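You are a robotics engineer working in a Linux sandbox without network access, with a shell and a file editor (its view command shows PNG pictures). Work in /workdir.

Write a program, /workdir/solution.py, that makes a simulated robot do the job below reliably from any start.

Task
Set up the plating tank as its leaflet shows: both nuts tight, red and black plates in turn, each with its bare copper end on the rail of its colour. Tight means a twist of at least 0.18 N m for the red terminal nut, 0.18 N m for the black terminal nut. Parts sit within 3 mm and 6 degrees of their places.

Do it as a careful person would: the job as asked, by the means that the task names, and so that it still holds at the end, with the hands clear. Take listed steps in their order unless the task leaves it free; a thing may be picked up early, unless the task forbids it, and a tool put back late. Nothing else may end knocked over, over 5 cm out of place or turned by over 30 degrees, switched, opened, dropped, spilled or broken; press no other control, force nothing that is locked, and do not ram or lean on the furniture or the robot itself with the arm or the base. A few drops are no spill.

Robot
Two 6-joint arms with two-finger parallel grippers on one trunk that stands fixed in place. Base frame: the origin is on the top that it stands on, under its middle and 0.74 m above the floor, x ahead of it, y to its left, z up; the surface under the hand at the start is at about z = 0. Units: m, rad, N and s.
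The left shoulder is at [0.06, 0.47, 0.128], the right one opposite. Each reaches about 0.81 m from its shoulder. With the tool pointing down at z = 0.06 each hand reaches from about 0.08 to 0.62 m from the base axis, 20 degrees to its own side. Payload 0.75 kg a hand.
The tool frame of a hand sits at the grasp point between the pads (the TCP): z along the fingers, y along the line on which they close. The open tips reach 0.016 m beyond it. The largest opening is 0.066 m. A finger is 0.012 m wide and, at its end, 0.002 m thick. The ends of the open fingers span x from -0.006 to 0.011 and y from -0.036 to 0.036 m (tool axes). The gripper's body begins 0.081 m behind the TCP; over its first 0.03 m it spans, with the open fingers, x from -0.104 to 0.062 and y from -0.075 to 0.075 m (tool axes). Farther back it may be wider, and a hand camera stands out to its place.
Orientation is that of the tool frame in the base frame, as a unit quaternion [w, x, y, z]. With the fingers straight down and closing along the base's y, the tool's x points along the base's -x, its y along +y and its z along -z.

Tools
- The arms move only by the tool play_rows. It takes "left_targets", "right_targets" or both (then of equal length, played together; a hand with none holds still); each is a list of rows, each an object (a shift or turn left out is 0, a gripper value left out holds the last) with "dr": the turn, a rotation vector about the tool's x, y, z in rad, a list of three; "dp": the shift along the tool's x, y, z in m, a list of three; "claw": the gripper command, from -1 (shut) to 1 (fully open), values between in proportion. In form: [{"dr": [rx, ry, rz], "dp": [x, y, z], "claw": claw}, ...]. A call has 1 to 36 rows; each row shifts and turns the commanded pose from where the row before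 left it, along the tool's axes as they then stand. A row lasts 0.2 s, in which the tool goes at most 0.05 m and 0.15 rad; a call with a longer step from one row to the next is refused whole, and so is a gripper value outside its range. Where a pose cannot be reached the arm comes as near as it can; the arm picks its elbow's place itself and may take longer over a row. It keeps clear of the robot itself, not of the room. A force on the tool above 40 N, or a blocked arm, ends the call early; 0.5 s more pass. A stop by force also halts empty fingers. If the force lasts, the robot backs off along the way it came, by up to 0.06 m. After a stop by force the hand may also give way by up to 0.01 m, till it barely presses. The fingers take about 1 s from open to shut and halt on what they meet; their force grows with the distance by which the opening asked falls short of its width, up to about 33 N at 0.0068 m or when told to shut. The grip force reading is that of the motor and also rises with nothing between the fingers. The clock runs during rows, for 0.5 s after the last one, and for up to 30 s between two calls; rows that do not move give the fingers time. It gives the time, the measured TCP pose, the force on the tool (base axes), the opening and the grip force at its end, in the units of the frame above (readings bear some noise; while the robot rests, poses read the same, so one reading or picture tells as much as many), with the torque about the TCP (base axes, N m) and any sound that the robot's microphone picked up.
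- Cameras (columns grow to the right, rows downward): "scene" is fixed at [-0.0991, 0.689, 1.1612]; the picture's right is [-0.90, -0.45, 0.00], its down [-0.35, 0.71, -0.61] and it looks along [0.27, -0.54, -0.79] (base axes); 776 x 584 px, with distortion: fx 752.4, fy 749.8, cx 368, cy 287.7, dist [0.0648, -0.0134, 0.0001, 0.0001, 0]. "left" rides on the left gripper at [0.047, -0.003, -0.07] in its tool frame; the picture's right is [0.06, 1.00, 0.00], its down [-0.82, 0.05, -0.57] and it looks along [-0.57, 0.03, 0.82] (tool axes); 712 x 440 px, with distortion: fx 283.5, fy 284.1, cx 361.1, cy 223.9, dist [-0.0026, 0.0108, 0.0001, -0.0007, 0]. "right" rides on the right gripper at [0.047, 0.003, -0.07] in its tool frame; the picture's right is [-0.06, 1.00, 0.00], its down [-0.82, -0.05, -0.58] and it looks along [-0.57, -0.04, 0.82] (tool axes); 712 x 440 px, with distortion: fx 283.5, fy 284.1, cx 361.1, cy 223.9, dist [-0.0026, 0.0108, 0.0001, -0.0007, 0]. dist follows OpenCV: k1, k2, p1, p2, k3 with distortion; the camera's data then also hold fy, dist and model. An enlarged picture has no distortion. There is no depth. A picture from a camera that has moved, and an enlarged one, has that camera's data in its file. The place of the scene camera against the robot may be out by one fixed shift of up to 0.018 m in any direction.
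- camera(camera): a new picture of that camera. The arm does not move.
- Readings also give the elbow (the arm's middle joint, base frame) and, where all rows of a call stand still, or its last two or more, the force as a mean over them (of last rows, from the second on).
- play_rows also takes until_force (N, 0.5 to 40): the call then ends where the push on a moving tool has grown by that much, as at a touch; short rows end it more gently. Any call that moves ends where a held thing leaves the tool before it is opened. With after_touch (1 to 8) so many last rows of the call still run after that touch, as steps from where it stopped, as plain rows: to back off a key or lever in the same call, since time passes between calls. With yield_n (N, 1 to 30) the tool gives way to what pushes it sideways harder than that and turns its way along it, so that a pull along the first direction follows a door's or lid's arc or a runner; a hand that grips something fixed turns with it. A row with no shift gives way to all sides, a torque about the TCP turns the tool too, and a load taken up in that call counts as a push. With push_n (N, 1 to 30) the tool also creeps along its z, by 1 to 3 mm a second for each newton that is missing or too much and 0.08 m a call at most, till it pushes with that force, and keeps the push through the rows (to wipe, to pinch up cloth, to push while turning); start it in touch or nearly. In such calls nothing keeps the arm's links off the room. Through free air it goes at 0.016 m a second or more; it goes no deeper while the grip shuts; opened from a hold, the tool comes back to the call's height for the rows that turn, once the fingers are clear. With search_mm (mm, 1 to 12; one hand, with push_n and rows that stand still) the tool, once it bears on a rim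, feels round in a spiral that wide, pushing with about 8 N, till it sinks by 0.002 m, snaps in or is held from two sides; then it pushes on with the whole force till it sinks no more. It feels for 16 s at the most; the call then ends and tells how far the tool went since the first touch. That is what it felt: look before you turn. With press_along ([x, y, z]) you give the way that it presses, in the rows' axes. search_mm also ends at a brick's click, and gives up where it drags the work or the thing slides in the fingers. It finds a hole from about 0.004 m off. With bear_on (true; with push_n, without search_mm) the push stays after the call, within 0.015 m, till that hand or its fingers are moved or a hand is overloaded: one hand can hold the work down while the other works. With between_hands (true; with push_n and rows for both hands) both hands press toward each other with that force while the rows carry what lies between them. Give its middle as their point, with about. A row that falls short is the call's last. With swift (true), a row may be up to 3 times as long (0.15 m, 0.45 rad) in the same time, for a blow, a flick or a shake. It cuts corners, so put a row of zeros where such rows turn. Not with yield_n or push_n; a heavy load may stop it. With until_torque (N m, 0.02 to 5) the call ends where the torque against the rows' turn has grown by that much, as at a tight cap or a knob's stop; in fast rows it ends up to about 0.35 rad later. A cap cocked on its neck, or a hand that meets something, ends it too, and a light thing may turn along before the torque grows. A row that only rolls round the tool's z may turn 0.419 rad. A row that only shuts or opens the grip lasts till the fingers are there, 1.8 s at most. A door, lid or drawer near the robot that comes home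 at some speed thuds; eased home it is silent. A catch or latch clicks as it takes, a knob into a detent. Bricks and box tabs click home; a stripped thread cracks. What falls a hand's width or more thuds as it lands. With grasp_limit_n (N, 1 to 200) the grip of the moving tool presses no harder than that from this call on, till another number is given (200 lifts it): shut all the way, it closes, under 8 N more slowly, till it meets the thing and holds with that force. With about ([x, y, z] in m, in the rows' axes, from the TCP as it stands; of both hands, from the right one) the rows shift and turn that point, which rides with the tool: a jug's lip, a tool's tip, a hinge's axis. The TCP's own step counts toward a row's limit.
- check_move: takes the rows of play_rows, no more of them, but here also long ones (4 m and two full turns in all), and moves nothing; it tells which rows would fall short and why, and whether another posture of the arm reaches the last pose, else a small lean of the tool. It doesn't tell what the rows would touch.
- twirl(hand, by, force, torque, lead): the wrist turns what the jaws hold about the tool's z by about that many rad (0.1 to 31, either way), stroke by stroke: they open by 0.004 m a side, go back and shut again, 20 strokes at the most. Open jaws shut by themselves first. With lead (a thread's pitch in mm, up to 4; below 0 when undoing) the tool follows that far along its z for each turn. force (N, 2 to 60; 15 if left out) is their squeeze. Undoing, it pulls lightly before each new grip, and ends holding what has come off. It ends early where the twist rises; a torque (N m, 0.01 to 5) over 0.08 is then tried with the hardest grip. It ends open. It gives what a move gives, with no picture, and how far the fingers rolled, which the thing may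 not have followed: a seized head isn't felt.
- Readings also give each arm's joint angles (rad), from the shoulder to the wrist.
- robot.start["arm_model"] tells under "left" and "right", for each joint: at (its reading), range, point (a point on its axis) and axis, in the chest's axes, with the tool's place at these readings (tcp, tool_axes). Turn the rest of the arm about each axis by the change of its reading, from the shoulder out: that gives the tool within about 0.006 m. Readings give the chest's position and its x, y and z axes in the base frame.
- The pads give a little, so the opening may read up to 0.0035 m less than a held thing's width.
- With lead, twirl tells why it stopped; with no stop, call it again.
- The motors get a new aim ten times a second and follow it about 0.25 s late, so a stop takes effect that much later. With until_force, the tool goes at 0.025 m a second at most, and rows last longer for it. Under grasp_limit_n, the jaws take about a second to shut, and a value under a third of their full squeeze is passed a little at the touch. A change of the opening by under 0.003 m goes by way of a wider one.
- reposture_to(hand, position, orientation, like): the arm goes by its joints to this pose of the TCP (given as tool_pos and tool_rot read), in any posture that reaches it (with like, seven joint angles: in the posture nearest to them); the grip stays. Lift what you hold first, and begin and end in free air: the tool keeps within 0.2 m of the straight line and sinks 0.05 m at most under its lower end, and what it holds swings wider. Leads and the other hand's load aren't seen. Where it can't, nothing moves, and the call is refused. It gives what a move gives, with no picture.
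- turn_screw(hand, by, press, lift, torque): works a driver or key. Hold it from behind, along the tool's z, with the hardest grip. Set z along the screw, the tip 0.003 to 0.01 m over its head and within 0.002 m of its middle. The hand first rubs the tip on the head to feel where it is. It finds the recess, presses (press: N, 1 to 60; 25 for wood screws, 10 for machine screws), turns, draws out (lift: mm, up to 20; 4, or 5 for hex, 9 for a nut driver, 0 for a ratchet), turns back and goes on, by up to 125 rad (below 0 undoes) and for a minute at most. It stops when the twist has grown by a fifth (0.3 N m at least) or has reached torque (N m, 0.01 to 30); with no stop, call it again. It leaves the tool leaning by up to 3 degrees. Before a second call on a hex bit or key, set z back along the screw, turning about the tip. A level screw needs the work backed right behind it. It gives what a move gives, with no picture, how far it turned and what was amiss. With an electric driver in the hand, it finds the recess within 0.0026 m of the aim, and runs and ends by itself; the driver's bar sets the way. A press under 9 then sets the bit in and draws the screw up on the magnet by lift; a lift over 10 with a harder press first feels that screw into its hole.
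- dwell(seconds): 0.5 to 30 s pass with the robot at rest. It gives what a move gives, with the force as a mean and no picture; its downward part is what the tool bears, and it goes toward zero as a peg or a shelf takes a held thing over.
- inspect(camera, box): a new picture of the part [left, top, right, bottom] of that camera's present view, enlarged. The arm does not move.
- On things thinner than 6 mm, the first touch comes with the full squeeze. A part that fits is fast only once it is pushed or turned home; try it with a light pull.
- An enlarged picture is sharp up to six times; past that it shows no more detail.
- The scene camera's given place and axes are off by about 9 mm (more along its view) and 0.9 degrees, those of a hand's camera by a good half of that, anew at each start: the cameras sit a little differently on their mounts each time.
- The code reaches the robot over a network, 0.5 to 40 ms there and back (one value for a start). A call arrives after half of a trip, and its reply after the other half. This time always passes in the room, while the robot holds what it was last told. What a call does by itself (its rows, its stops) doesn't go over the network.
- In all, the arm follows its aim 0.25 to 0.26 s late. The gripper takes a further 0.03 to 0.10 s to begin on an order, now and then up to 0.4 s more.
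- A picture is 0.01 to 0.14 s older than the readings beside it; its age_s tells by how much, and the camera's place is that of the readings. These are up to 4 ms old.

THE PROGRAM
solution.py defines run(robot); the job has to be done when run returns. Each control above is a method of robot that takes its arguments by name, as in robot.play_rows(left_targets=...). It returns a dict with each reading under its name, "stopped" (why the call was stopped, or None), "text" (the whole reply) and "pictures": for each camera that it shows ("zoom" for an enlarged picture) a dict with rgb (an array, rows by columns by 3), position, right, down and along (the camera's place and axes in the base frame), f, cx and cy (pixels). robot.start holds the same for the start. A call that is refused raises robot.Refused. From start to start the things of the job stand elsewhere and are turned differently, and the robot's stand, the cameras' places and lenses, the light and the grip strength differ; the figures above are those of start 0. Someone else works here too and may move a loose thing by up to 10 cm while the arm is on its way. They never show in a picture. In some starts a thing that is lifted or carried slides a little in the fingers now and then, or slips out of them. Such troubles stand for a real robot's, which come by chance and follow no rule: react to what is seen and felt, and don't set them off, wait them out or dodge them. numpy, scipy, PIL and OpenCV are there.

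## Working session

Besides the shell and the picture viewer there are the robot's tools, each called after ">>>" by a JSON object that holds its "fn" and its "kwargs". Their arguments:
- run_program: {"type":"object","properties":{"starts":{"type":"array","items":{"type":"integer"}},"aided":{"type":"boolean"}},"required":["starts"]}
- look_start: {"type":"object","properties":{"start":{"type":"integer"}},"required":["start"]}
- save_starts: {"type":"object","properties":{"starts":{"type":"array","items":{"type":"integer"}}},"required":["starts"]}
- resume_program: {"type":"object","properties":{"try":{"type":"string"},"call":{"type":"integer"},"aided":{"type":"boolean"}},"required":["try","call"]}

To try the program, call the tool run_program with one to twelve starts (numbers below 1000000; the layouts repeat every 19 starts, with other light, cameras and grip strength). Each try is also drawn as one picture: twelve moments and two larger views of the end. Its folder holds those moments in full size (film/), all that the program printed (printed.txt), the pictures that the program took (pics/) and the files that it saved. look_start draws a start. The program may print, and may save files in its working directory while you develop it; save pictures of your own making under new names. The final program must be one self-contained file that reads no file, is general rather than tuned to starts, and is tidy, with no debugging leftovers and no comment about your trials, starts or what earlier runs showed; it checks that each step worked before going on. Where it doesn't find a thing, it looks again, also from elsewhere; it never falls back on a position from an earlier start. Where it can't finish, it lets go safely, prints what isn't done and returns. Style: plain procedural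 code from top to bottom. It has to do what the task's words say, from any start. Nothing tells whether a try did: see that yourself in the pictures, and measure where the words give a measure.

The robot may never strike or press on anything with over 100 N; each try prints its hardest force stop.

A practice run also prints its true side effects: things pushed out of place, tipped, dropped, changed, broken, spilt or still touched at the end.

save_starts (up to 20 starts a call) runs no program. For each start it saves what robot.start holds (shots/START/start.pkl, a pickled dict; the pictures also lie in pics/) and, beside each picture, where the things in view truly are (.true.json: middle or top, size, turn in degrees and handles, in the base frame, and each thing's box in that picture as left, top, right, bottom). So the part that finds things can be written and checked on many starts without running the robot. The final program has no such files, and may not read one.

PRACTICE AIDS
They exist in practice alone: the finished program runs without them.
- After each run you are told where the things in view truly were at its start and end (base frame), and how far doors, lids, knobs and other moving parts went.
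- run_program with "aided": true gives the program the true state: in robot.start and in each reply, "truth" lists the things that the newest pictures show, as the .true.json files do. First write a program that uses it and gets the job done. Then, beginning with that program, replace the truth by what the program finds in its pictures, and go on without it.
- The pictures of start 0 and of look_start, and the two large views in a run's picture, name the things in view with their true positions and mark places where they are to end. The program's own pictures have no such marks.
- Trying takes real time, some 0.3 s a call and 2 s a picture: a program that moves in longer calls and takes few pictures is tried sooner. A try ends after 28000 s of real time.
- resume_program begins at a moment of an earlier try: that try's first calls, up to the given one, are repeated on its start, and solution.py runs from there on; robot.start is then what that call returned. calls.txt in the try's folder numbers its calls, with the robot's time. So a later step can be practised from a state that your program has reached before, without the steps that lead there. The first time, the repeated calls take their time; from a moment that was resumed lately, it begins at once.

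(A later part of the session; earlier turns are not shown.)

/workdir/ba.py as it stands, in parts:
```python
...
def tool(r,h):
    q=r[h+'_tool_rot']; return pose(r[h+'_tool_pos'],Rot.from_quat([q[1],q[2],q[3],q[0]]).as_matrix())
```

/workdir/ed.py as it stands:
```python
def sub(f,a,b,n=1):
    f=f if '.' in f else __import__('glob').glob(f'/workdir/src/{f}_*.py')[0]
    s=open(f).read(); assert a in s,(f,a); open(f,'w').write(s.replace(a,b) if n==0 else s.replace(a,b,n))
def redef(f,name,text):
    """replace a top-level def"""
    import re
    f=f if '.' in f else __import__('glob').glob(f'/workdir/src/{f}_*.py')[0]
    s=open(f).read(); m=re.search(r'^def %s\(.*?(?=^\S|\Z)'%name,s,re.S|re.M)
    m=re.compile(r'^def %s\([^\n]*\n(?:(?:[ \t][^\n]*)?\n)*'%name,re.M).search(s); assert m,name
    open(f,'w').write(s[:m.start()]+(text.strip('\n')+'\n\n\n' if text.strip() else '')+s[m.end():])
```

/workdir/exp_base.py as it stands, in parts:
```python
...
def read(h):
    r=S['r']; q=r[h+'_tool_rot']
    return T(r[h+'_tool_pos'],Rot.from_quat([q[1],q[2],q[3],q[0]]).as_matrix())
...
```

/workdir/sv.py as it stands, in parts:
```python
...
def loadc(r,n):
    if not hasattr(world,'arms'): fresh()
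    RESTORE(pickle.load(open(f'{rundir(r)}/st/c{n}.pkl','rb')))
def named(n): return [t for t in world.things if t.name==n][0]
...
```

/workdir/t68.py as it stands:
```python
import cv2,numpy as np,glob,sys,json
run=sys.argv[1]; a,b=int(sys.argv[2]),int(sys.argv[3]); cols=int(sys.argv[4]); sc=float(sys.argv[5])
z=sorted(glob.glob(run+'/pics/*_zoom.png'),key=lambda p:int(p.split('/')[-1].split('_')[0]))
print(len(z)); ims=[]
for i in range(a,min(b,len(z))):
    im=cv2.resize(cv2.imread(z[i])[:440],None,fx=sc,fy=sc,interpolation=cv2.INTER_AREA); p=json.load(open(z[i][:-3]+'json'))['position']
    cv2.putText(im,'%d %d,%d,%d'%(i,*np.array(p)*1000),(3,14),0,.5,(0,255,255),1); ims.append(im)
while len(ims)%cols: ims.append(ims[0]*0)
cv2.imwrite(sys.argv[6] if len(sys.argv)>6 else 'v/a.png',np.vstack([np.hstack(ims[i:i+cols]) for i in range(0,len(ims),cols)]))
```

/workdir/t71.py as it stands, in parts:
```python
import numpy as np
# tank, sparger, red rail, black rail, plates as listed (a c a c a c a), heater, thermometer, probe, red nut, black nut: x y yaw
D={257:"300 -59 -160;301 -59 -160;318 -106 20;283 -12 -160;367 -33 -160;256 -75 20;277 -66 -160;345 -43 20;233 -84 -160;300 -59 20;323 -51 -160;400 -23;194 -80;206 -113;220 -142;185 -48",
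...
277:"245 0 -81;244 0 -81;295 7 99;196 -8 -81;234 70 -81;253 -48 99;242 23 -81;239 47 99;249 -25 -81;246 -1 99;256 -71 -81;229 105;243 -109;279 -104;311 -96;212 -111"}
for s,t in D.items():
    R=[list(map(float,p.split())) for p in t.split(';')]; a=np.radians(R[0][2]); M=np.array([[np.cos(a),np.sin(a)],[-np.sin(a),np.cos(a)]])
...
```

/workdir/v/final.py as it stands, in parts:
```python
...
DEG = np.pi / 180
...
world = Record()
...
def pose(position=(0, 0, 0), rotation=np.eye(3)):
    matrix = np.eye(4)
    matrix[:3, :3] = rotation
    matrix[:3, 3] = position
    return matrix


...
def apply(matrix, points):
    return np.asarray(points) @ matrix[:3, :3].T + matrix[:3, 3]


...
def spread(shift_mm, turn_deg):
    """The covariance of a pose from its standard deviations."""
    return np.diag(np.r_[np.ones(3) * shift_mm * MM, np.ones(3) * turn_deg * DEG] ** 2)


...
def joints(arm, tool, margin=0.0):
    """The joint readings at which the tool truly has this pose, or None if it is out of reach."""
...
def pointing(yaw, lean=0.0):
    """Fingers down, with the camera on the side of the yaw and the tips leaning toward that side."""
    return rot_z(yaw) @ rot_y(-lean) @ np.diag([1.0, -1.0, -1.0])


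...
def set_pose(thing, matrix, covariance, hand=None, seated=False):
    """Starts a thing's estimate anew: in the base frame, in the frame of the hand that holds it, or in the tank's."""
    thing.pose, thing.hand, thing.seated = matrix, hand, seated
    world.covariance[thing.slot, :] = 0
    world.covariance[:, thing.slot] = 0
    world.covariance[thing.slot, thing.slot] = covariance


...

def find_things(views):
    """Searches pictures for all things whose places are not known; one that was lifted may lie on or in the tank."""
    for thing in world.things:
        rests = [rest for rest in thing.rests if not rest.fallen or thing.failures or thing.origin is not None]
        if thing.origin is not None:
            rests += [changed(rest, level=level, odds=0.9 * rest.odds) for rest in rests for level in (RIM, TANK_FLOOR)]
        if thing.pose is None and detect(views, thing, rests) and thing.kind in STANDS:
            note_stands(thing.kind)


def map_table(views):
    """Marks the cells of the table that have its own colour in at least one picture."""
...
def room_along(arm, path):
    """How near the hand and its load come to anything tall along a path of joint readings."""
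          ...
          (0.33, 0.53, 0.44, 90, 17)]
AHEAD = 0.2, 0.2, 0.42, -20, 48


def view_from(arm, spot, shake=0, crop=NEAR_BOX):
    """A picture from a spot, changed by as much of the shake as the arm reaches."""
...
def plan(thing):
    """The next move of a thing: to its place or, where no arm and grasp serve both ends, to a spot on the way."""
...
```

View /workdir/runs/050_start276/film.png

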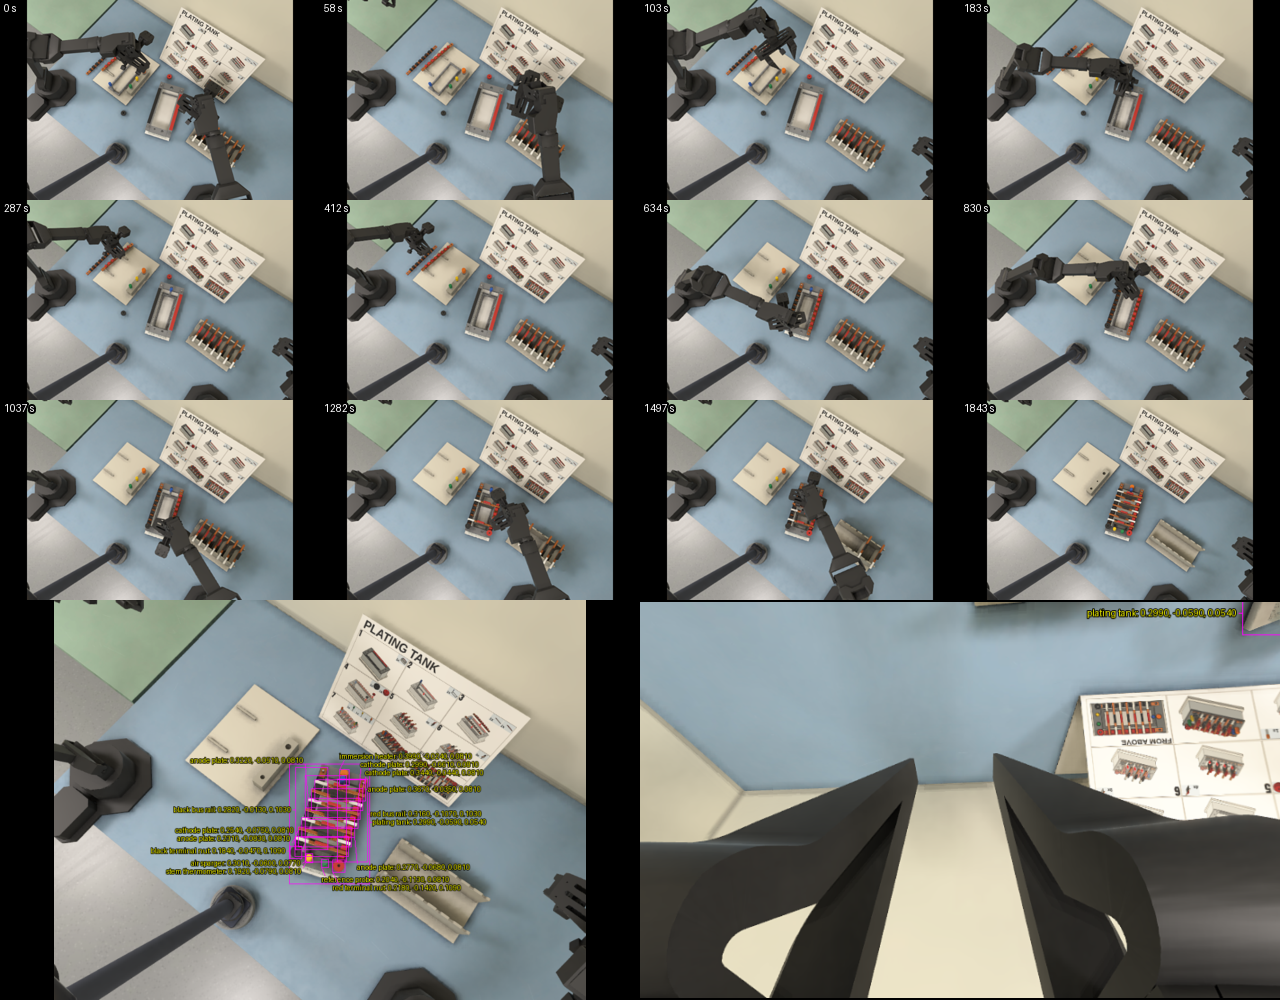

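>>> {"fn": "run_program", "kwargs": {"starts": [256,261,278,279,280,281,282,283,284,285,286,287]}}

```text
start 256: the program ran to its end; ended at 1715 s after 1307 calls; force stops 0; side effects: none; picture: runs/051_start256/film.png
truly, at the start (base frame, m): plating tank middle [0.362, 0.05, 0.054], turned 105.0 degrees; air sparger middle [0.319, 0.317, 0.069], turned 0.0 degrees; red bus rail middle [0.381, 0.492, 0.007], turned 11.0 degrees; black bus rail middle [0.388, 0.409, 0.023], turned 164.0 degrees; anode plate middle [0.24, -0.14, 0.062], turned -85.0 degrees; cathode plate middle [0.251, -0.268, 0.062], turned -85.0 degrees; anode plate middle [0.242, -0.172, 0.062], turned -85.0 degrees; cathode plate middle [0.254, -0.299, 0.062], turned -85.0 degrees; anode plate middle [0.245, -0.204, 0.062], turned -85.0 degrees; cathode plate middle [0.257, -0.331, 0.062], turned -85.0 degrees; anode plate middle [0.248, -0.236, 0.062], turned -85.0 degrees; immersion heater middle [0.395, 0.245, 0.053], turned -90.0 degrees; stem thermometer middle [0.34, 0.245, 0.053], turned -90.0 degrees; reference probe middle [0.29, 0.245, 0.053], turned -90.0 degrees; red terminal nut middle [0.492, 0.068, 0.009], turned 36.0 degrees; black terminal nut middle [0.213, 0.158, 0.009], turned 29.0 degrees
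truly, at the end (base frame, m): plating tank middle [0.36, 0.053, 0.054], turned 106.0 degrees; air sparger middle [0.361, 0.052, 0.077], turned 106.0 degrees; red bus rail middle [0.311, 0.04, 0.103], turned 106.0 degrees; black bus rail middle [0.407, 0.067, 0.103], turned -74.0 degrees; anode plate middle [0.366, 0.03, 0.081], turned 105.0 degrees; cathode plate middle [0.347, 0.1, 0.081], turned -74.0 degrees; anode plate middle [0.38, -0.015, 0.081], turned 106.0 degrees; cathode plate middle [0.373, 0.007, 0.081], turned -74.0 degrees; anode plate middle [0.354, 0.077, 0.081], turned 106.0 degrees; cathode plate middle [0.36, 0.054, 0.081], turned -74.0 degrees; anode plate middle [0.342, 0.123, 0.081], turned 106.0 degrees; immersion heater middle [0.388, -0.05, 0.081], turned -12.0 degrees; stem thermometer middle [0.349, 0.161, 0.081], turned -115.0 degrees; reference probe middle [0.314, 0.152, 0.081], turned 30.0 degrees; red terminal nut middle [0.284, 0.14, 0.109], turned 51.0 degrees; black terminal nut middle [0.38, 0.167, 0.109], turned 76.0 degrees
Trouble: the left arm was stopped (stopped in row 11 (left hand): the held thing left the tool; the commanded pose is now the measured one).
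The tank is set up.

start 261: the program ran to its end; ended at 1661 s after 1203 calls; force stops 0; side effects: none; picture: runs/051_start261/film.png
truly, at the start (base frame, m): plating tank middle [0.26, 0.008, 0.054], turned -154.0 degrees; air sparger middle [0.269, 0.267, 0.069], turned 0.0 degrees; red bus rail middle [0.295, 0.456, 0.007], turned -13.0 degrees; black bus rail middle [0.305, 0.337, 0.023], turned 0.0 degrees; anode plate middle [0.27, -0.187, 0.062], turned -84.0 degrees; cathode plate middle [0.284, -0.314, 0.062], turned -84.0 degrees; anode plate middle [0.273, -0.219, 0.062], turned -84.0 degrees; cathode plate middle [0.288, -0.346, 0.062], turned -84.0 degrees; anode plate middle [0.277, -0.25, 0.062], turned -84.0 degrees; cathode plate middle [0.291, -0.378, 0.062], turned -84.0 degrees; anode plate middle [0.28, -0.282, 0.062], turned -84.0 degrees; immersion heater middle [0.345, 0.195, 0.053], turned -90.0 degrees; stem thermometer middle [0.29, 0.195, 0.053], turned -90.0 degrees; reference probe middle [0.24, 0.195, 0.053], turned -90.0 degrees; red terminal nut middle [0.459, 0.288, 0.011], turned 118.0 degrees; black terminal nut middle [0.304, 0.153, 0.009], turned -174.0 degrees
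truly, at the end (base frame, m): plating tank middle [0.258, 0.005, 0.054], turned -154.0 degrees; air sparger middle [0.26, 0.005, 0.077], turned -154.0 degrees; red bus rail middle [0.281, -0.041, 0.103], turned 26.0 degrees; black bus rail middle [0.237, 0.049, 0.103], turned 26.0 degrees; anode plate middle [0.323, 0.035, 0.081], turned -154.0 degrees; cathode plate middle [0.215, -0.017, 0.081], turned 26.0 degrees; anode plate middle [0.28, 0.015, 0.081], turned -154.0 degrees; cathode plate middle [0.302, 0.026, 0.081], turned 26.0 degrees; anode plate middle [0.237, -0.007, 0.081], turned -154.0 degrees; cathode plate middle [0.259, 0.005, 0.081], turned 26.0 degrees; anode plate middle [0.194, -0.027, 0.081], turned -154.0 degrees; immersion heater middle [0.355, 0.051, 0.081], turned 69.0 degrees; stem thermometer middle [0.155, -0.027, 0.081], turned -16.0 degrees; reference probe middle [0.17, -0.059, 0.081], turned 154.0 degrees; red terminal nut middle [0.187, -0.086, 0.109], turned -176.0 degrees; black terminal nut middle [0.143, 0.003, 0.109], turned 174.0 degrees
The tank is set up.

start 278: the program ran to its end; ended at 1585 s after 1215 calls; force stops 0; side effects: none; picture: runs/051_start278/film.png
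truly, at the start (base frame, m): plating tank middle [0.264, -0.03, 0.054], turned -91.0 degrees; air sparger middle [0.269, 0.217, 0.069], turned 0.0 degrees; red bus rail middle [0.268, 0.413, 0.012], turned -116.0 degrees; black bus rail middle [0.305, 0.287, 0.023], turned 0.0 degrees; anode plate middle [0.31, -0.245, 0.062], turned -97.0 degrees; cathode plate middle [0.295, -0.372, 0.062], turned -97.0 degrees; anode plate middle [0.307, -0.277, 0.062], turned -97.0 degrees; cathode plate middle [0.292, -0.404, 0.062], turned -97.0 degrees; anode plate middle [0.303, -0.309, 0.062], turned -97.0 degrees; cathode plate middle [0.288, -0.436, 0.062], turned -97.0 degrees; anode plate middle [0.299, -0.34, 0.062], turned -97.0 degrees; immersion heater middle [0.345, 0.145, 0.053], turned -90.0 degrees; stem thermometer middle [0.29, 0.145, 0.053], turned -90.0 degrees; reference probe middle [0.24, 0.145, 0.053], turned -90.0 degrees; red terminal nut middle [0.469, 0.274, 0.009], turned -125.0 degrees; black terminal nut middle [0.146, -0.02, 0.009], turned -13.0 degrees
truly, at the end (base frame, m): plating tank middle [0.259, -0.034, 0.054], turned -94.0 degrees; air sparger middle [0.26, -0.034, 0.077], turned -94.0 degrees; red bus rail middle [0.309, -0.038, 0.103], turned -94.0 degrees; black bus rail middle [0.209, -0.031, 0.103], turned 86.0 degrees; anode plate middle [0.264, 0.038, 0.081], turned -94.0 degrees; cathode plate middle [0.256, -0.082, 0.081], turned 86.0 degrees; anode plate middle [0.261, -0.01, 0.081], turned -94.0 degrees; cathode plate middle [0.263, 0.014, 0.081], turned 86.0 degrees; anode plate middle [0.254, -0.106, 0.081], turned -94.0 degrees; cathode plate middle [0.26, -0.034, 0.081], turned 86.0 degrees; anode plate middle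 [0.258, -0.058, 0.081], turned -94.0 degrees; immersion heater middle [0.266, 0.072, 0.081], turned 147.0 degrees; stem thermometer middle [0.235, -0.139, 0.081], turned -140.0 degrees; reference probe middle [0.27, -0.142, 0.081], turned -128.0 degrees; red terminal nut middle [0.302, -0.141, 0.109], turned -167.0 degrees; black terminal nut middle [0.202, -0.134, 0.109], turned 170.0 degrees
Trouble: the black plate 2 has slid in the fingers.
Trouble: the probe has slid in the fingers.
The tank is set up.

start 279: the program ran to its end; ended at 1311 s after 689 calls; force stops 0; side effects: none; picture: runs/051_start279/film.png
truly, at the start (base frame, m): plating tank middle [0.352, -0.048, 0.054], turned 163.0 degrees; air sparger middle [0.319, 0.217, 0.069], turned 0.0 degrees; red bus rail middle [0.304, 0.329, 0.023], turned -12.0 degrees; black bus rail middle [0.307, 0.413, 0.007], turned -165.0 degrees; anode plate middle [0.347, -0.24, 0.062], turned -120.0 degrees; cathode plate middle [0.283, -0.351, 0.062], turned -120.0 degrees; anode plate middle [0.331, -0.268, 0.062], turned -120.0 degrees; cathode plate middle [0.267, -0.379, 0.062], turned -120.0 degrees; anode plate middle [0.315, -0.296, 0.062], turned -120.0 degrees; cathode plate middle [0.251, -0.407, 0.062], turned -120.0 degrees; anode plate middle [0.299, -0.324, 0.062], turned -120.0 degrees; immersion heater middle [0.395, 0.145, 0.053], turned -90.0 degrees; stem thermometer middle [0.34, 0.145, 0.053], turned -90.0 degrees; reference probe middle [0.29, 0.145, 0.053], turned -90.0 degrees; red terminal nut middle [0.55, 0.251, 0.009], turned 179.0 degrees; black terminal nut middle [0.465, 0.363, 0.009], turned 76.0 degrees
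truly, at the end (base frame, m): plating tank middle [0.351, -0.048, 0.054], turned 163.0 degrees; air sparger middle [0.352, -0.048, 0.077], turned 163.0 degrees; red bus rail middle [0.337, -0.096, 0.103], turned 163.0 degrees; black bus rail middle [0.366, 0.0, 0.103], turned -16.0 degrees; anode plate middle [0.347, -0.24, 0.062], turned -120.0 degrees; cathode plate middle [0.283, -0.351, 0.062], turned -120.0 degrees; anode plate middle [0.331, -0.268, 0.062], turned -120.0 degrees; cathode plate middle [0.267, -0.379, 0.062], turned -120.0 degrees; anode plate middle [0.315, -0.296, 0.062], turned -120.0 degrees; cathode plate middle [0.251, -0.407, 0.062], turned -120.0 degrees; anode plate middle [0.299, -0.324, 0.062], turned -120.0 degrees; immersion heater middle [0.395, 0.145, 0.053], turned -90.0 degrees; stem thermometer middle [0.34, 0.145, 0.053], turned -90.0 degrees; reference probe middle [0.29, 0.145, 0.053], turned -90.0 degrees; red terminal nut middle [0.643, 0.216, 0.009], turned 179.0 degrees; black terminal nut middle [0.266, 0.03, 0.109], turned 44.0 degrees
Trouble: the sparger has slid in the fingers.
Trouble: the sparger does not show in the fingers as it should.
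Trouble: the sparger has slid in the fingers.
Trouble: the red nut is not where it was.
The red nut is not to be seen.
The red nut is not to be seen.
The red nut is not to be seen.
The red nut is not to be seen.
The red nut is not to be seen.
Not done: red plate 1, red plate 2, red plate 3, red plate 4, black plate 1, black plate 2, black plate 3, heater, probe, thermometer, red nut.

start 280: the program ran to its end; ended at 1612 s after 1160 calls; force stops 0; side effects: none; picture: runs/051_start280/film.png
truly, at the start (base frame, m): plating tank middle [0.26, 0.008, 0.054], turned -154.0 degrees; air sparger middle [0.269, 0.267, 0.069], turned 0.0 degrees; red bus rail middle [0.295, 0.456, 0.007], turned -13.0 degrees; black bus rail middle [0.305, 0.337, 0.023], turned 0.0 degrees; anode plate middle [0.269, -0.187, 0.062], turned -84.0 degrees; cathode plate middle [0.284, -0.314, 0.062], turned -84.0 degrees; anode plate middle [0.273, -0.219, 0.062], turned -84.0 degrees; cathode plate middle [0.287, -0.346, 0.062], turned -84.0 degrees; anode plate middle [0.277, -0.25, 0.062], turned -84.0 degrees; cathode plate middle [0.291, -0.378, 0.062], turned -84.0 degrees; anode plate middle [0.28, -0.282, 0.062], turned -84.0 degrees; immersion heater middle [0.345, 0.195, 0.053], turned -90.0 degrees; stem thermometer middle [0.29, 0.195, 0.053], turned -90.0 degrees; reference probe middle [0.24, 0.195, 0.053], turned -90.0 degrees; red terminal nut middle [0.459, 0.288, 0.011], turned 118.0 degrees; black terminal nut middle [0.304, 0.153, 0.009], turned -174.0 degrees
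truly, at the end (base frame, m): plating tank middle [0.26, 0.006, 0.054], turned -154.0 degrees; air sparger middle [0.261, 0.007, 0.077], turned -154.0 degrees; red bus rail middle [0.283, -0.039, 0.103], turned 26.0 degrees; black bus rail middle [0.238, 0.05, 0.103], turned -154.0 degrees; anode plate middle [0.325, 0.039, 0.081], turned -153.0 degrees; cathode plate middle [0.261, 0.006, 0.081], turned 26.0 degrees; anode plate middle [0.281, 0.017, 0.081], turned -154.0 degrees; cathode plate middle [0.304, 0.027, 0.081], turned 26.0 degrees; anode plate middle [0.239, -0.006, 0.081], turned -153.0 degrees; cathode plate middle [0.217, -0.015, 0.081], turned 26.0 degrees; anode plate middle [0.195, -0.026, 0.081], turned -154.0 degrees; immersion heater middle [0.356, 0.053, 0.081], turned -104.0 degrees; stem thermometer middle [0.156, -0.026, 0.081], turned 15.0 degrees; reference probe middle [0.172, -0.058, 0.081], turned -163.0 degrees; red terminal nut middle [0.189, -0.085, 0.109], turned 60.0 degrees; black terminal nut middle [0.145, 0.005, 0.109], turned 152.0 degrees
Trouble: the red nut has slid in the fingers.
Trouble: no arm can bring the black nut to its place.
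The tank is set up.

start 281: the program ran to its end; ended at 1768 s after 1348 calls; force stops 0; side effects: none; picture: runs/051_start281/film.png
truly, at the start (base frame, m): plating tank middle [0.314, 0.002, 0.054], turned -164.0 degrees; air sparger middle [0.233, 0.254, 0.069], turned -1.0 degrees; red bus rail middle [0.483, 0.345, 0.016], turned 16.0 degrees; black bus rail middle [0.334, 0.466, 0.007], turned -160.0 degrees; anode plate middle [0.381, -0.171, 0.062], turned -102.0 degrees; cathode plate middle [0.355, -0.296, 0.062], turned -102.0 degrees; anode plate middle [0.374, -0.202, 0.062], turned -102.0 degrees; cathode plate middle [0.348, -0.328, 0.062], turned -102.0 degrees; anode plate middle [0.368, -0.234, 0.062], turned -102.0 degrees; cathode plate middle [0.342, -0.359, 0.062], turned -102.0 degrees; anode plate middle [0.361, -0.265, 0.062], turned -102.0 degrees; immersion heater middle [0.392, 0.18, 0.053], turned -88.0 degrees; stem thermometer middle [0.337, 0.179, 0.053], turned -88.0 degrees; reference probe middle [0.287, 0.177, 0.053], turned -88.0 degrees; red terminal nut middle [0.513, 0.237, 0.009], turned 127.0 degrees; black terminal nut middle [0.486, 0.056, 0.009], turned -91.0 degrees
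truly, at the end (base frame, m): plating tank middle [0.313, 0.001, 0.054], turned -164.0 degrees; air sparger middle [0.315, 0.001, 0.077], turned -164.0 degrees; red bus rail middle [0.326, -0.046, 0.103], turned -164.0 degrees; black bus rail middle [0.3, 0.049, 0.103], turned 16.0 degrees; anode plate middle [0.29, -0.005, 0.081], turned -164.0 degrees; cathode plate middle [0.359, 0.014, 0.081], turned 16.0 degrees; anode plate middle [0.336, 0.01, 0.081], turned -164.0 degrees; cathode plate middle [0.312, 0.002, 0.081], turned 16.0 degrees; anode plate middle [0.383, 0.02, 0.081], turned -164.0 degrees; cathode plate middle [0.267, -0.012, 0.081], turned 16.0 degrees; anode plate middle [0.244, -0.018, 0.081], turned -164.0 degrees; immersion heater middle [0.416, 0.031, 0.081], turned 46.0 degrees; stem thermometer middle [0.205, -0.011, 0.081], turned -176.0 degrees; reference probe middle [0.215, -0.045, 0.081], turned 136.0 degrees; red terminal nut middle [0.227, -0.075, 0.109], turned -61.0 degrees; black terminal nut middle [0.199, 0.021, 0.109], turned -147.0 degrees
The tank is set up.

start 282: the program ran to its end; ended at 1616 s after 1274 calls; force stops 0; side effects: none; picture: runs/051_start282/film.png
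truly, at the start (base frame, m): plating tank middle [0.244, -0.101, 0.054], turned -167.0 degrees; air sparger middle [0.264, 0.213, 0.069], turned 0.0 degrees; red bus rail middle [0.358, 0.417, 0.007], turned 153.0 degrees; black bus rail middle [0.3, 0.283, 0.023], turned 0.0 degrees; anode plate middle [0.27, -0.234, 0.062], turned -88.0 degrees; cathode plate middle [0.275, -0.362, 0.062], turned -88.0 degrees; anode plate middle [0.271, -0.266, 0.062], turned -88.0 degrees; cathode plate middle [0.276, -0.394, 0.062], turned -88.0 degrees; anode plate middle [0.272, -0.298, 0.062], turned -88.0 degrees; cathode plate middle [0.277, -0.426, 0.062], turned -88.0 degrees; anode plate middle [0.273, -0.33, 0.062], turned -88.0 degrees; immersion heater middle [0.34, 0.141, 0.053], turned -90.0 degrees; stem thermometer middle [0.284, 0.141, 0.053], turned -90.0 degrees; reference probe middle [0.235, 0.141, 0.053], turned -90.0 degrees; red terminal nut middle [0.345, 0.068, 0.009], turned 78.0 degrees; black terminal nut middle [0.165, 0.023, 0.009], turned -93.0 degrees
truly, at the end (base frame, m): plating tank middle [0.244, -0.105, 0.054], turned -166.0 degrees; air sparger middle [0.246, -0.104, 0.077], turned -166.0 degrees; red bus rail middle [0.256, -0.153, 0.103], turned 14.0 degrees; black bus rail middle [0.231, -0.057, 0.103], turned -166.0 degrees; anode plate middle [0.267, -0.099, 0.081], turned -166.0 degrees; cathode plate middle [0.291, -0.093, 0.081], turned 14.0 degrees; anode plate middle [0.22, -0.111, 0.081], turned -166.0 degrees; cathode plate middle [0.197, -0.116, 0.081], turned 14.0 degrees; anode plate middle [0.174, -0.122, 0.081], turned -166.0 degrees; cathode plate middle [0.243, -0.105, 0.081], turned 14.0 degrees; anode plate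 middle [0.313, -0.086, 0.081], turned -166.0 degrees; immersion heater middle [0.347, -0.079, 0.081], turned -150.0 degrees; stem thermometer middle [0.135, -0.113, 0.081], turned -30.0 degrees; reference probe middle [0.144, -0.148, 0.081], turned 135.0 degrees; red terminal nut middle [0.155, -0.179, 0.109], turned 133.0 degrees; black terminal nut middle [0.131, -0.082, 0.109], turned -118.0 degrees
The tank is set up.

start 283: the program ran to its end; ended at 1800 s after 1367 calls; force stops 0; side effects: none; picture: runs/051_start283/film.png
truly, at the start (base frame, m): plating tank middle [0.326, -0.109, 0.054], turned 178.0 degrees; air sparger middle [0.319, 0.167, 0.069], turned 0.0 degrees; red bus rail middle [0.33, 0.377, 0.007], turned -1.0 degrees; black bus rail middle [0.354, 0.323, 0.007], turned -174.0 degrees; anode plate middle [0.343, -0.29, 0.062], turned -88.0 degrees; cathode plate middle [0.347, -0.418, 0.062], turned -88.0 degrees; anode plate middle [0.344, -0.322, 0.062], turned -88.0 degrees; cathode plate middle [0.348, -0.45, 0.062], turned -88.0 degrees; anode plate middle [0.345, -0.354, 0.062], turned -88.0 degrees; cathode plate middle [0.35, -0.482, 0.062], turned -88.0 degrees; anode plate middle [0.346, -0.386, 0.062], turned -88.0 degrees; immersion heater middle [0.395, 0.095, 0.053], turned -90.0 degrees; stem thermometer middle [0.34, 0.095, 0.053], turned -90.0 degrees; reference probe middle [0.29, 0.095, 0.053], turned -90.0 degrees; red terminal nut middle [0.221, 0.083, 0.017], turned 101.0 degrees; black terminal nut middle [0.491, 0.183, 0.017], turned 77.0 degrees
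truly, at the end (base frame, m): plating tank middle [0.324, -0.112, 0.054], turned 179.0 degrees; air sparger middle [0.325, -0.111, 0.077], turned 179.0 degrees; red bus rail middle [0.324, -0.161, 0.103], turned -1.0 degrees; black bus rail middle [0.326, -0.062, 0.103], turned -1.0 degrees; anode plate middle [0.252, -0.11, 0.081], turned 179.0 degrees; cathode plate middle [0.325, -0.111, 0.081], turned -1.0 degrees; anode plate middle [0.397, -0.112, 0.081], turned 179.0 degrees; cathode plate middle [0.277, -0.112, 0.081], turned -1.0 degrees; anode plate middle [0.348, -0.112, 0.081], turned 179.0 degrees; cathode plate middle [0.373, -0.113, 0.081], turned -1.0 degrees; anode plate middle [0.301, -0.111, 0.081], turned 179.0 degrees; immersion heater middle [0.431, -0.114, 0.081], turned -171.0 degrees; stem thermometer middle [0.218, -0.092, 0.081], turned -6.0 degrees; reference probe middle [0.217, -0.127, 0.081], turned 113.0 degrees; red terminal nut middle [0.219, -0.16, 0.109], turned -57.0 degrees; black terminal nut middle [0.221, -0.06, 0.109], turned -156.0 degrees
Trouble: the red nut has slid in the fingers.
Trouble: the left arm was stopped (stopped in row 6 (left hand): the held thing left the tool; the commanded pose is now the measured one).
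Trouble: the black plate 3 has slid in the fingers.
The tank is set up.

start 284: the program ran to its end; ended at 2030 s after 1428 calls; force stops 0; side effects: none; picture: runs/051_start284/film.png
truly, at the start (base frame, m): plating tank middle [0.294, -0.12, 0.054], turned 178.0 degrees; air sparger middle [0.314, 0.173, 0.069], turned -1.0 degrees; red bus rail middle [0.351, 0.289, 0.023], turned -1.0 degrees; black bus rail middle [0.284, -0.021, 0.007], turned 2.0 degrees; anode plate middle [0.259, -0.313, 0.062], turned -55.0 degrees; cathode plate middle [0.332, -0.418, 0.062], turned -55.0 degrees; anode plate middle [0.277, -0.339, 0.062], turned -55.0 degrees; cathode plate middle [0.35, -0.444, 0.062], turned -55.0 degrees; anode plate middle [0.295, -0.365, 0.062], turned -55.0 degrees; cathode plate middle [0.369, -0.47, 0.062], turned -55.0 degrees; anode plate middle [0.314, -0.391, 0.062], turned -55.0 degrees; immersion heater middle [0.389, 0.1, 0.053], turned -91.0 degrees; stem thermometer middle [0.334, 0.101, 0.053], turned -91.0 degrees; reference probe middle [0.284, 0.102, 0.053], turned -91.0 degrees; red terminal nut middle [0.514, 0.158, 0.009], turned -173.0 degrees; black terminal nut middle [0.453, 0.145, 0.017], turned -167.0 degrees
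truly, at the end (base frame, m): plating tank middle [0.294, -0.116, 0.054], turned 176.0 degrees; air sparger middle [0.294, -0.116, 0.077], turned 176.0 degrees; red bus rail middle [0.291, -0.166, 0.103], turned -4.0 degrees; black bus rail middle [0.298, -0.066, 0.103], turned 176.0 degrees; anode plate middle [0.222, -0.11, 0.081], turned 176.0 degrees; cathode plate middle [0.342, -0.119, 0.081], turned -4.0 degrees; anode plate middle [0.318, -0.117, 0.081], turned 176.0 degrees; cathode plate middle [0.247, -0.112, 0.081], turned -4.0 degrees; anode plate middle [0.27, -0.113, 0.081], turned 176.0 degrees; cathode plate middle [0.295, -0.115, 0.081], turned -4.0 degrees; anode plate middle [0.366, -0.12, 0.081], turned 176.0 degrees; immersion heater middle [0.401, -0.123, 0.081], turned -170.0 degrees; stem thermometer middle [0.188, -0.09, 0.081], turned -35.0 degrees; reference probe middle [0.185, -0.126, 0.081], turned 137.0 degrees; red terminal nut middle [0.187, -0.159, 0.109], turned -31.0 degrees; black terminal nut middle [0.193, -0.059, 0.109], turned -100.0 degrees
Trouble: the red nut is not where it was.
The red nut is not to be seen.
Trouble: the red nut has not caught the thread.
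The tank is set up.

start 285: the program ran to its end; ended at 1923 s after 1378 calls; force stops 0; side effects: none; picture: runs/051_start285/film.png
truly, at the start (base frame, m): plating tank middle [0.268, -0.053, 0.054], turned -153.0 degrees; air sparger middle [0.319, 0.217, 0.069], turned 0.0 degrees; red bus rail middle [0.369, 0.367, 0.016], turned -159.0 degrees; black bus rail middle [0.355, 0.287, 0.023], turned 0.0 degrees; anode plate middle [0.365, -0.237, 0.062], turned -114.0 degrees; cathode plate middle [0.312, -0.354, 0.062], turned -114.0 degrees; anode plate middle [0.351, -0.266, 0.062], turned -114.0 degrees; cathode plate middle [0.299, -0.383, 0.062], turned -114.0 degrees; anode plate middle [0.338, -0.295, 0.062], turned -114.0 degrees; cathode plate middle [0.286, -0.412, 0.062], turned -114.0 degrees; anode plate middle [0.325, -0.325, 0.062], turned -114.0 degrees; immersion heater middle [0.395, 0.145, 0.053], turned -90.0 degrees; stem thermometer middle [0.34, 0.145, 0.053], turned -90.0 degrees; reference probe middle [0.29, 0.145, 0.053], turned -90.0 degrees; red terminal nut middle [0.468, 0.112, 0.009], turned 66.0 degrees; black terminal nut middle [0.53, 0.209, 0.009], turned -104.0 degrees
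truly, at the end (base frame, m): plating tank middle [0.268, -0.063, 0.054], turned -149.0 degrees; air sparger middle [0.267, -0.062, 0.077], turned -150.0 degrees; red bus rail middle [0.293, -0.106, 0.103], turned 30.0 degrees; black bus rail middle [0.242, -0.02, 0.103], turned -149.0 degrees; anode plate middle [0.33, -0.027, 0.081], turned -149.0 degrees; cathode plate middle [0.309, -0.039, 0.081], turned 31.0 degrees; anode plate middle [0.289, -0.051, 0.081], turned -149.0 degrees; cathode plate middle [0.268, -0.063, 0.081], turned 31.0 degrees; anode plate middle [0.206, -0.1, 0.081], turned -150.0 degrees; cathode plate middle [0.227, -0.087, 0.081], turned 30.0 degrees; anode plate middle [0.246, -0.075, 0.081], turned -149.0 degrees; immersion heater middle [0.36, -0.009, 0.081], turned 44.0 degrees; stem thermometer middle [0.166, -0.103, 0.081], turned -142.0 degrees; reference probe middle [0.185, -0.133, 0.081], turned 64.0 degrees; red terminal nut middle [0.203, -0.159, 0.109], turned 44.0 degrees; black terminal nut middle [0.153, -0.073, 0.109], turned -104.0 degrees
Trouble: the left arm was stopped (stopped in row 25 (left hand): the held thing left the tool; the commanded pose is now the measured one).
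Trouble: the black nut has not caught the thread.
The tank is set up.

start 286: the program ran to its end; ended at 1590 s after 1277 calls; force stops 0; side effects: none; picture: runs/051_start286/film.png
truly, at the start (base frame, m): plating tank middle [0.339, -0.001, 0.054], turned 115.0 degrees; air sparger middle [0.269, 0.267, 0.069], turned 0.0 degrees; red bus rail middle [0.377, 0.441, 0.007], turned -164.0 degrees; black bus rail middle [0.305, 0.337, 0.023], turned 0.0 degrees; anode plate middle [0.275, -0.188, 0.062], turned -96.0 degrees; cathode plate middle [0.262, -0.316, 0.062], turned -96.0 degrees; anode plate middle [0.272, -0.22, 0.062], turned -96.0 degrees; cathode plate middle [0.259, -0.348, 0.062], turned -96.0 degrees; anode plate middle [0.268, -0.252, 0.062], turned -96.0 degrees; cathode plate middle [0.256, -0.38, 0.062], turned -96.0 degrees; anode plate middle [0.265, -0.284, 0.062], turned -96.0 degrees; immersion heater middle [0.345, 0.195, 0.053], turned -90.0 degrees; stem thermometer middle [0.29, 0.195, 0.053], turned -90.0 degrees; reference probe middle [0.24, 0.195, 0.053], turned -90.0 degrees; red terminal nut middle [0.223, 0.396, 0.017], turned 147.0 degrees; black terminal nut middle [0.484, 0.358, 0.009], turned 95.0 degrees
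truly, at the end (base frame, m): plating tank middle [0.338, 0.003, 0.054], turned 115.0 degrees; air sparger middle [0.338, 0.002, 0.077], turned 115.0 degrees; red bus rail middle [0.292, -0.018, 0.103], turned -65.0 degrees; black bus rail middle [0.383, 0.024, 0.103], turned 115.0 degrees; anode plate middle [0.307, 0.069, 0.081], turned 115.0 degrees; cathode plate middle [0.318, 0.047, 0.081], turned -65.0 degrees; anode plate middle [0.328, 0.025, 0.081], turned 115.0 degrees; cathode plate middle [0.337, 0.003, 0.081], turned -65.0 degrees; anode plate middle [0.368, -0.062, 0.081], turned 115.0 degrees; cathode plate middle [0.358, -0.04, 0.081], turned -65.0 degrees; anode plate middle [0.349, -0.018, 0.081], turned 115.0 degrees; immersion heater middle [0.383, -0.095, 0.081], turned 15.0 degrees; stem thermometer middle [0.309, 0.108, 0.081], turned -128.0 degrees; reference probe middle [0.277, 0.092, 0.081], turned -119.0 degrees; red terminal nut middle [0.248, 0.076, 0.109], turned -57.0 degrees; black terminal nut middle [0.339, 0.118, 0.109], turned 133.0 degrees
The tank is set up.

start 287: the program ran to its end; ended at 1960 s after 1375 calls; force stops 0; side effects: none; picture: runs/051_start287/film.png
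truly, at the start (base frame, m): plating tank middle [0.363, 0.009, 0.054], turned -14.0 degrees; air sparger middle [0.314, 0.302, 0.069], turned -1.0 degrees; red bus rail middle [0.305, 0.499, 0.007], turned 8.0 degrees; black bus rail middle [0.35, 0.372, 0.023], turned -1.0 degrees; anode plate middle [0.309, -0.141, 0.062], turned -94.0 degrees; cathode plate middle [0.299, -0.268, 0.062], turned -94.0 degrees; anode plate middle [0.306, -0.172, 0.062], turned -94.0 degrees; cathode plate middle [0.296, -0.3, 0.062], turned -94.0 degrees; anode plate middle [0.304, -0.204, 0.062], turned -94.0 degrees; cathode plate middle [0.294, -0.332, 0.062], turned -94.0 degrees; anode plate middle [0.301, -0.236, 0.062], turned -94.0 degrees; immersion heater middle [0.389, 0.229, 0.053], turned -91.0 degrees; stem thermometer middle [0.334, 0.23, 0.053], turned -91.0 degrees; reference probe middle [0.284, 0.23, 0.053], turned -91.0 degrees; red terminal nut middle [0.471, 0.333, 0.017], turned 71.0 degrees; black terminal nut middle [0.54, 0.335, 0.009], turned 145.0 degrees
truly, at the end (base frame, m): plating tank middle [0.361, 0.005, 0.054], turned -16.0 degrees; air sparger middle [0.359, 0.005, 0.077], turned -16.0 degrees; red bus rail middle [0.374, 0.053, 0.103], turned 164.0 degrees; black bus rail middle [0.347, -0.043, 0.103], turned 164.0 degrees; anode plate middle [0.43, -0.014, 0.081], turned -16.0 degrees; cathode plate middle [0.361, 0.005, 0.081], turned 164.0 degrees; anode plate middle [0.292, 0.026, 0.081], turned -16.0 degrees; cathode plate middle [0.407, -0.008, 0.081], turned 164.0 degrees; anode plate middle [0.383, -0.002, 0.081], turned -16.0 degrees; cathode plate middle [0.314, 0.018, 0.081], turned 164.0 degrees; anode plate middle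 [0.337, 0.011, 0.081], turned -16.0 degrees; immersion heater middle [0.258, 0.034, 0.081], turned -163.0 degrees; stem thermometer middle [0.458, -0.042, 0.081], turned -153.0 degrees; reference probe middle [0.468, -0.008, 0.081], turned -30.0 degrees; red terminal nut middle [0.474, 0.024, 0.109], turned 41.0 degrees; black terminal nut middle [0.447, -0.072, 0.109], turned -35.0 degrees
The tank is set up.
```

```bash
cd /workdir; cmp solution.py runs/051_start287/solution.py && cmp solution.py runs/050_start277/solution.py && echo same; python - <<'E'
import re
src=open('t71.py').read()
new='''D={256:"360 53 106;361 52 106;311 40 106;407 67 -74;366 30 105;347 100 -74;380 -15 106;373 7 -74;354 77 106;360 54 -74;342 123 106;388 -50;349 161;314 152;284 140;380 167",
261:"258 5 -154;260 5 -154;281 -41 26;237 49 26;323 35 -154;215 -17 26;280 15 -154;302 26 26;237 -7 -154;259 5 26;194 -27 -154;355 51;155 -27;170 -59;187 -86;143 3",
278:"259 -34 -94;260 -34 -94;309 -38 -94;209 -31 86;264 38 -94;256 -82 86;261 -10 -94;263 14 86;254 -106 -94;260 -34 86;258 -58 -94;266 72;235 -139;270 -142;302 -141;202 -134",
280:"260 6 -154;261 7 -154;283 -39 26;238 50 -154;325 39 -153;261 6 26;281 17 -154;304 27 26;239 -6 -153;217 -15 26;195 -26 -154;356 53;156 -26;172 -58;189 -85;145 5",
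281:"313 1 -164;315 1 -164;326 -46 -164;300 49 16;290 -5 -164;359 14 16;336 10 -164;312 2 16;383 20 -164;267 -12 16;244 -18 -164;416 31;205 -11;215 -45;227 -75;199 21",
282:"244 -105 -166;246 -104 -166;256 -153 14;231 -57 -166;267 -99 -166;291 -93 14;220 -111 -166;197 -116 14;174 -122 -166;243 -105 14;313 -86 -166;347 -79;135 -113;144 -148;155 -179;131 -82",
283:"324 -112 179;325 -111 179;324 -161 -1;326 -62 -1;252 -110 179;325 -111 -1;397 -112 179;277 -112 -1;348 -112 179;373 -113 -1;301 -111 179;431 -114;218 -92;217 -127;219 -160;221 -60",
284:"294 -116 176;294 -116 176;291 -166 -4;298 -66 176;222 -110 176;342 -119 -4;318 -117 176;247 -112 -4;270 -113 176;295 -115 -4;366 -120 176;401 -123;188 -90;185 -126;187 -159;193 -59",
285:"268 -63 -149;267 -62 -150;293 -106 30;242 -20 -149;330 -27 -149;309 -39 31;289 -51 -149;268 -63 31;206 -100 -150;227 -87 30;246 -75 -149;360 -9;166 -103;185 -133;203 -159;153 -73",
286:"338 3 115;338 2 115;292 -18 -65;383 24 115;307 69 115;318 47 -65;328 25 115;337 3 -65;368 -62 115;358 -40 -65;349 -18 115;383 -95;309 108;277 92;248 76;339 118",
287:"361 5 -16;359 5 -16;374 53 164;347 -43 164;430 -14 -16;361 5 164;292 26 -16;407 -8 164;383 -2 -16;314 18 164;337 11 -16;258 34;458 -42;468 -8;474 24;447 -72"}
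'''
exec('import numpy as np\n'+new+src[src.index('for s,t in D'):])
E
n=$(ls runs/051_start279/pics/*_zoom.png | wc -l); python t68.py runs/051_start279 $((n-10)) $((n-7)) 3 0.8 v/a.png
```

```text
same
256 worst shift 2.0 mm (part 10), sparger 0.7 mm, worst turn 1
261 worst shift 1.7 mm (part 12), sparger 1.2 mm, worst turn 0
278 worst shift 1.5 mm (part 12), sparger 1.4 mm, worst turn 0
280 worst shift 1.6 mm (part 8), sparger 0.6 mm, worst turn 1
281 worst shift 2.4 mm (part 6), sparger 1.1 mm, worst turn 0
282 worst shift 1.8 mm (part 10), sparger 1.3 mm, worst turn 0
283 worst shift 1.6 mm (part 6), sparger 1.0 mm, worst turn 0
284 worst shift 1.4 mm (part 9), sparger 1.0 mm, worst turn 0
285 worst shift 1.9 mm (part 1), sparger 1.9 mm, worst turn 1
286 worst shift 1.1 mm (part 10), sparger 0.4 mm, worst turn 0
287 worst shift 1.2 mm (part 6), sparger 1.1 mm, worst turn 0
133
```

View /workdir/runs/051_start279/film.png

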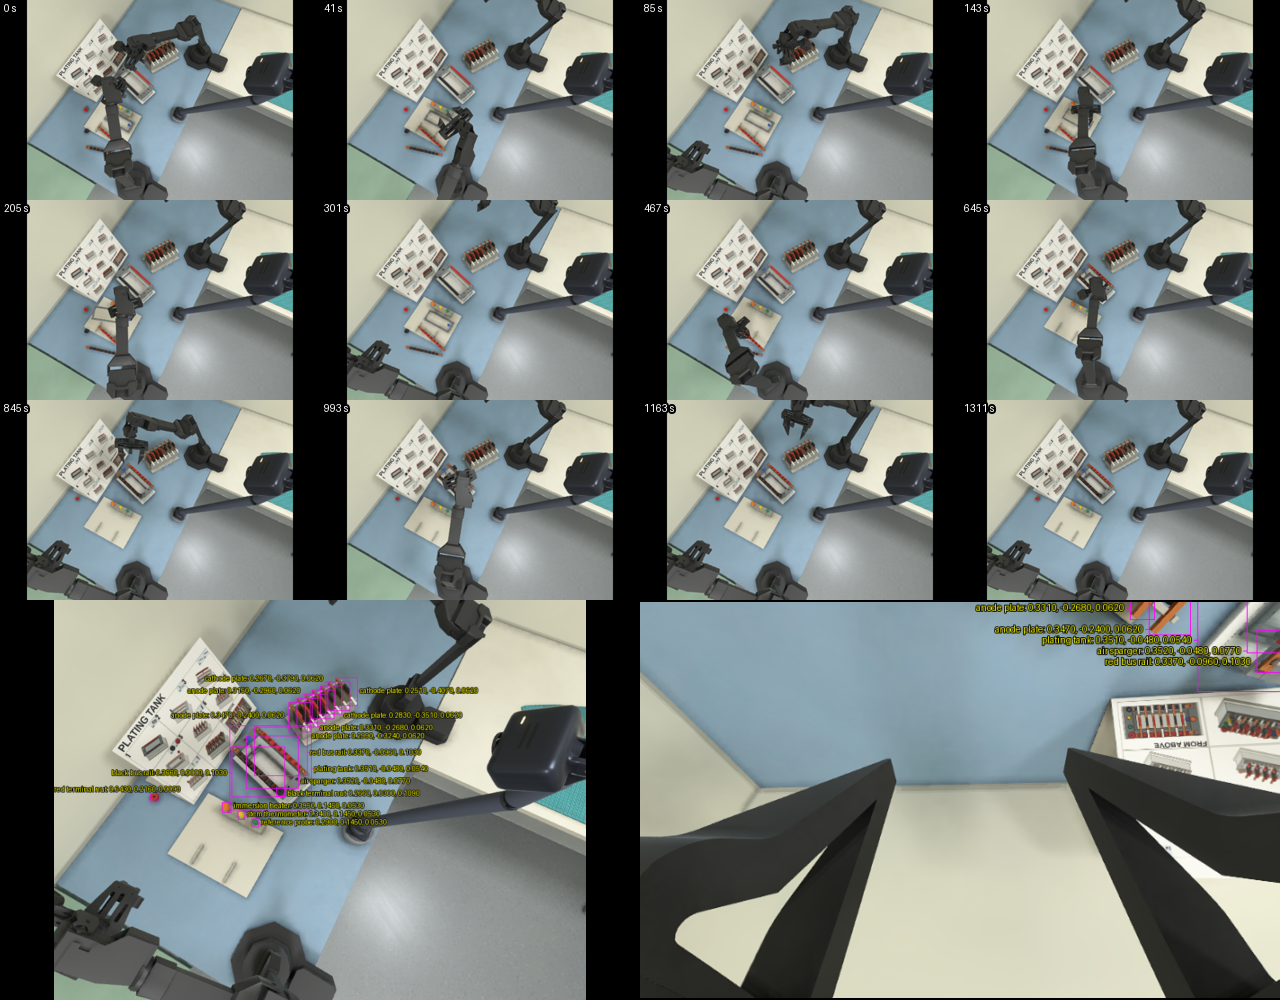

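View /workdir/v/a.png

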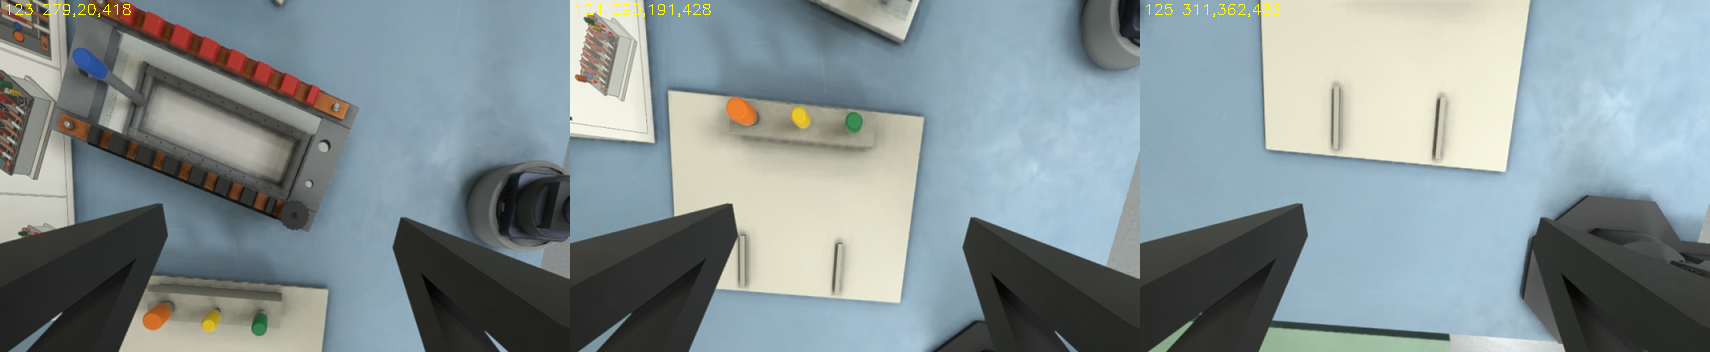

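```bash
cd /workdir; export OMP_NUM_THREADS=1 OPENBLAS_NUM_THREADS=1; python - <<'E'
from ed import *
sub('i','''AHEAD = 0.2, 0.2, 0.42, -20, 48
''','''AHEAD = 0.2, 0.2, 0.42, -20, 48
FAR_SIDE = 0.45, 0.35, 0.39, -10, 40
''')
sub('i','''    find_things(views)
    map_table(views)
''','''    find_things(views)
    map_table(views)
    for arm in world.arms:
        if any(thing.grasps and thing.pose is None for thing in world.things):
            find_things([view_from(arm, FAR_SIDE, shake)])
''')
E
python - <<'E'
from sv import *
import off
c=sorted(glob.glob('runs/047_start241/st/c*.pkl') or glob.glob('runs/047_start231/st/c*.pkl'),key=lambda p:int(p.split('/c')[-1][:-4]))
loadc(c[3].split('/st')[0],int(c[3].split('/c')[-1][:-4])); print(c[3])
for arm in world.arms:
    x,y,z,yaw,lean=FAR_SIDE; R=pointing(yaw*arm.side*DEG,lean*DEG); tool=pose([x,y*arm.side,z]-R@arm.eye[:3,3],R); q=joints(arm,tool,0.1)
    P=apply(inv(tool@arm.eye),np.array([(.643,.216,0),(.66,.05,0),(.55,.55,0),(.7,.55,0),(.55,.15,0)])*[1,arm.side,1])
    print(q,tool[:3,3],room_along(arm,[q]),(P[:,:2]/P[:,2:]*426+[363,336]).round().tolist())
n=named('red nut'); set_pose(n,pose([.643,.216,0.0005]),spread(1,1))
try: m=plan(n); print(m.cost,m.grasp.lean,m.spot is None)
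except Trouble as t: print(t)
E
python final.py; cp solution.py final_v4.py; diff final_v3.py solution.py
```

```text
runs/047_start241/st/c247.pkl
[ 0.3761 -0.2133  1.6831 -0.1698  0.9732 -2.8944] [0.4599 0.3421 0.3113] 0.03 [[460.0, 159.0], [623.0, 126.0], [114.0, 291.0], [102.0, 134.0], [542.0, 245.0]]
None [ 0.4626 -0.3483  0.3052] 0.03 [[269.0, 154.0], [107.0, 119.0], [614.0, 293.0], [629.0, 136.0], [186.0, 239.0]]
2.9589651344549086 24 False
unused top ['run']
twice set()
1973 lines
1222a1223
> FAR_SIDE = 0.45, 0.35, 0.39, -10, 40
1300a1302,1304
>     for arm in world.arms:
>         if any(thing.grasps and thing.pose is None for thing in world.things):
>             find_things([view_from(arm, FAR_SIDE, shake)])
```

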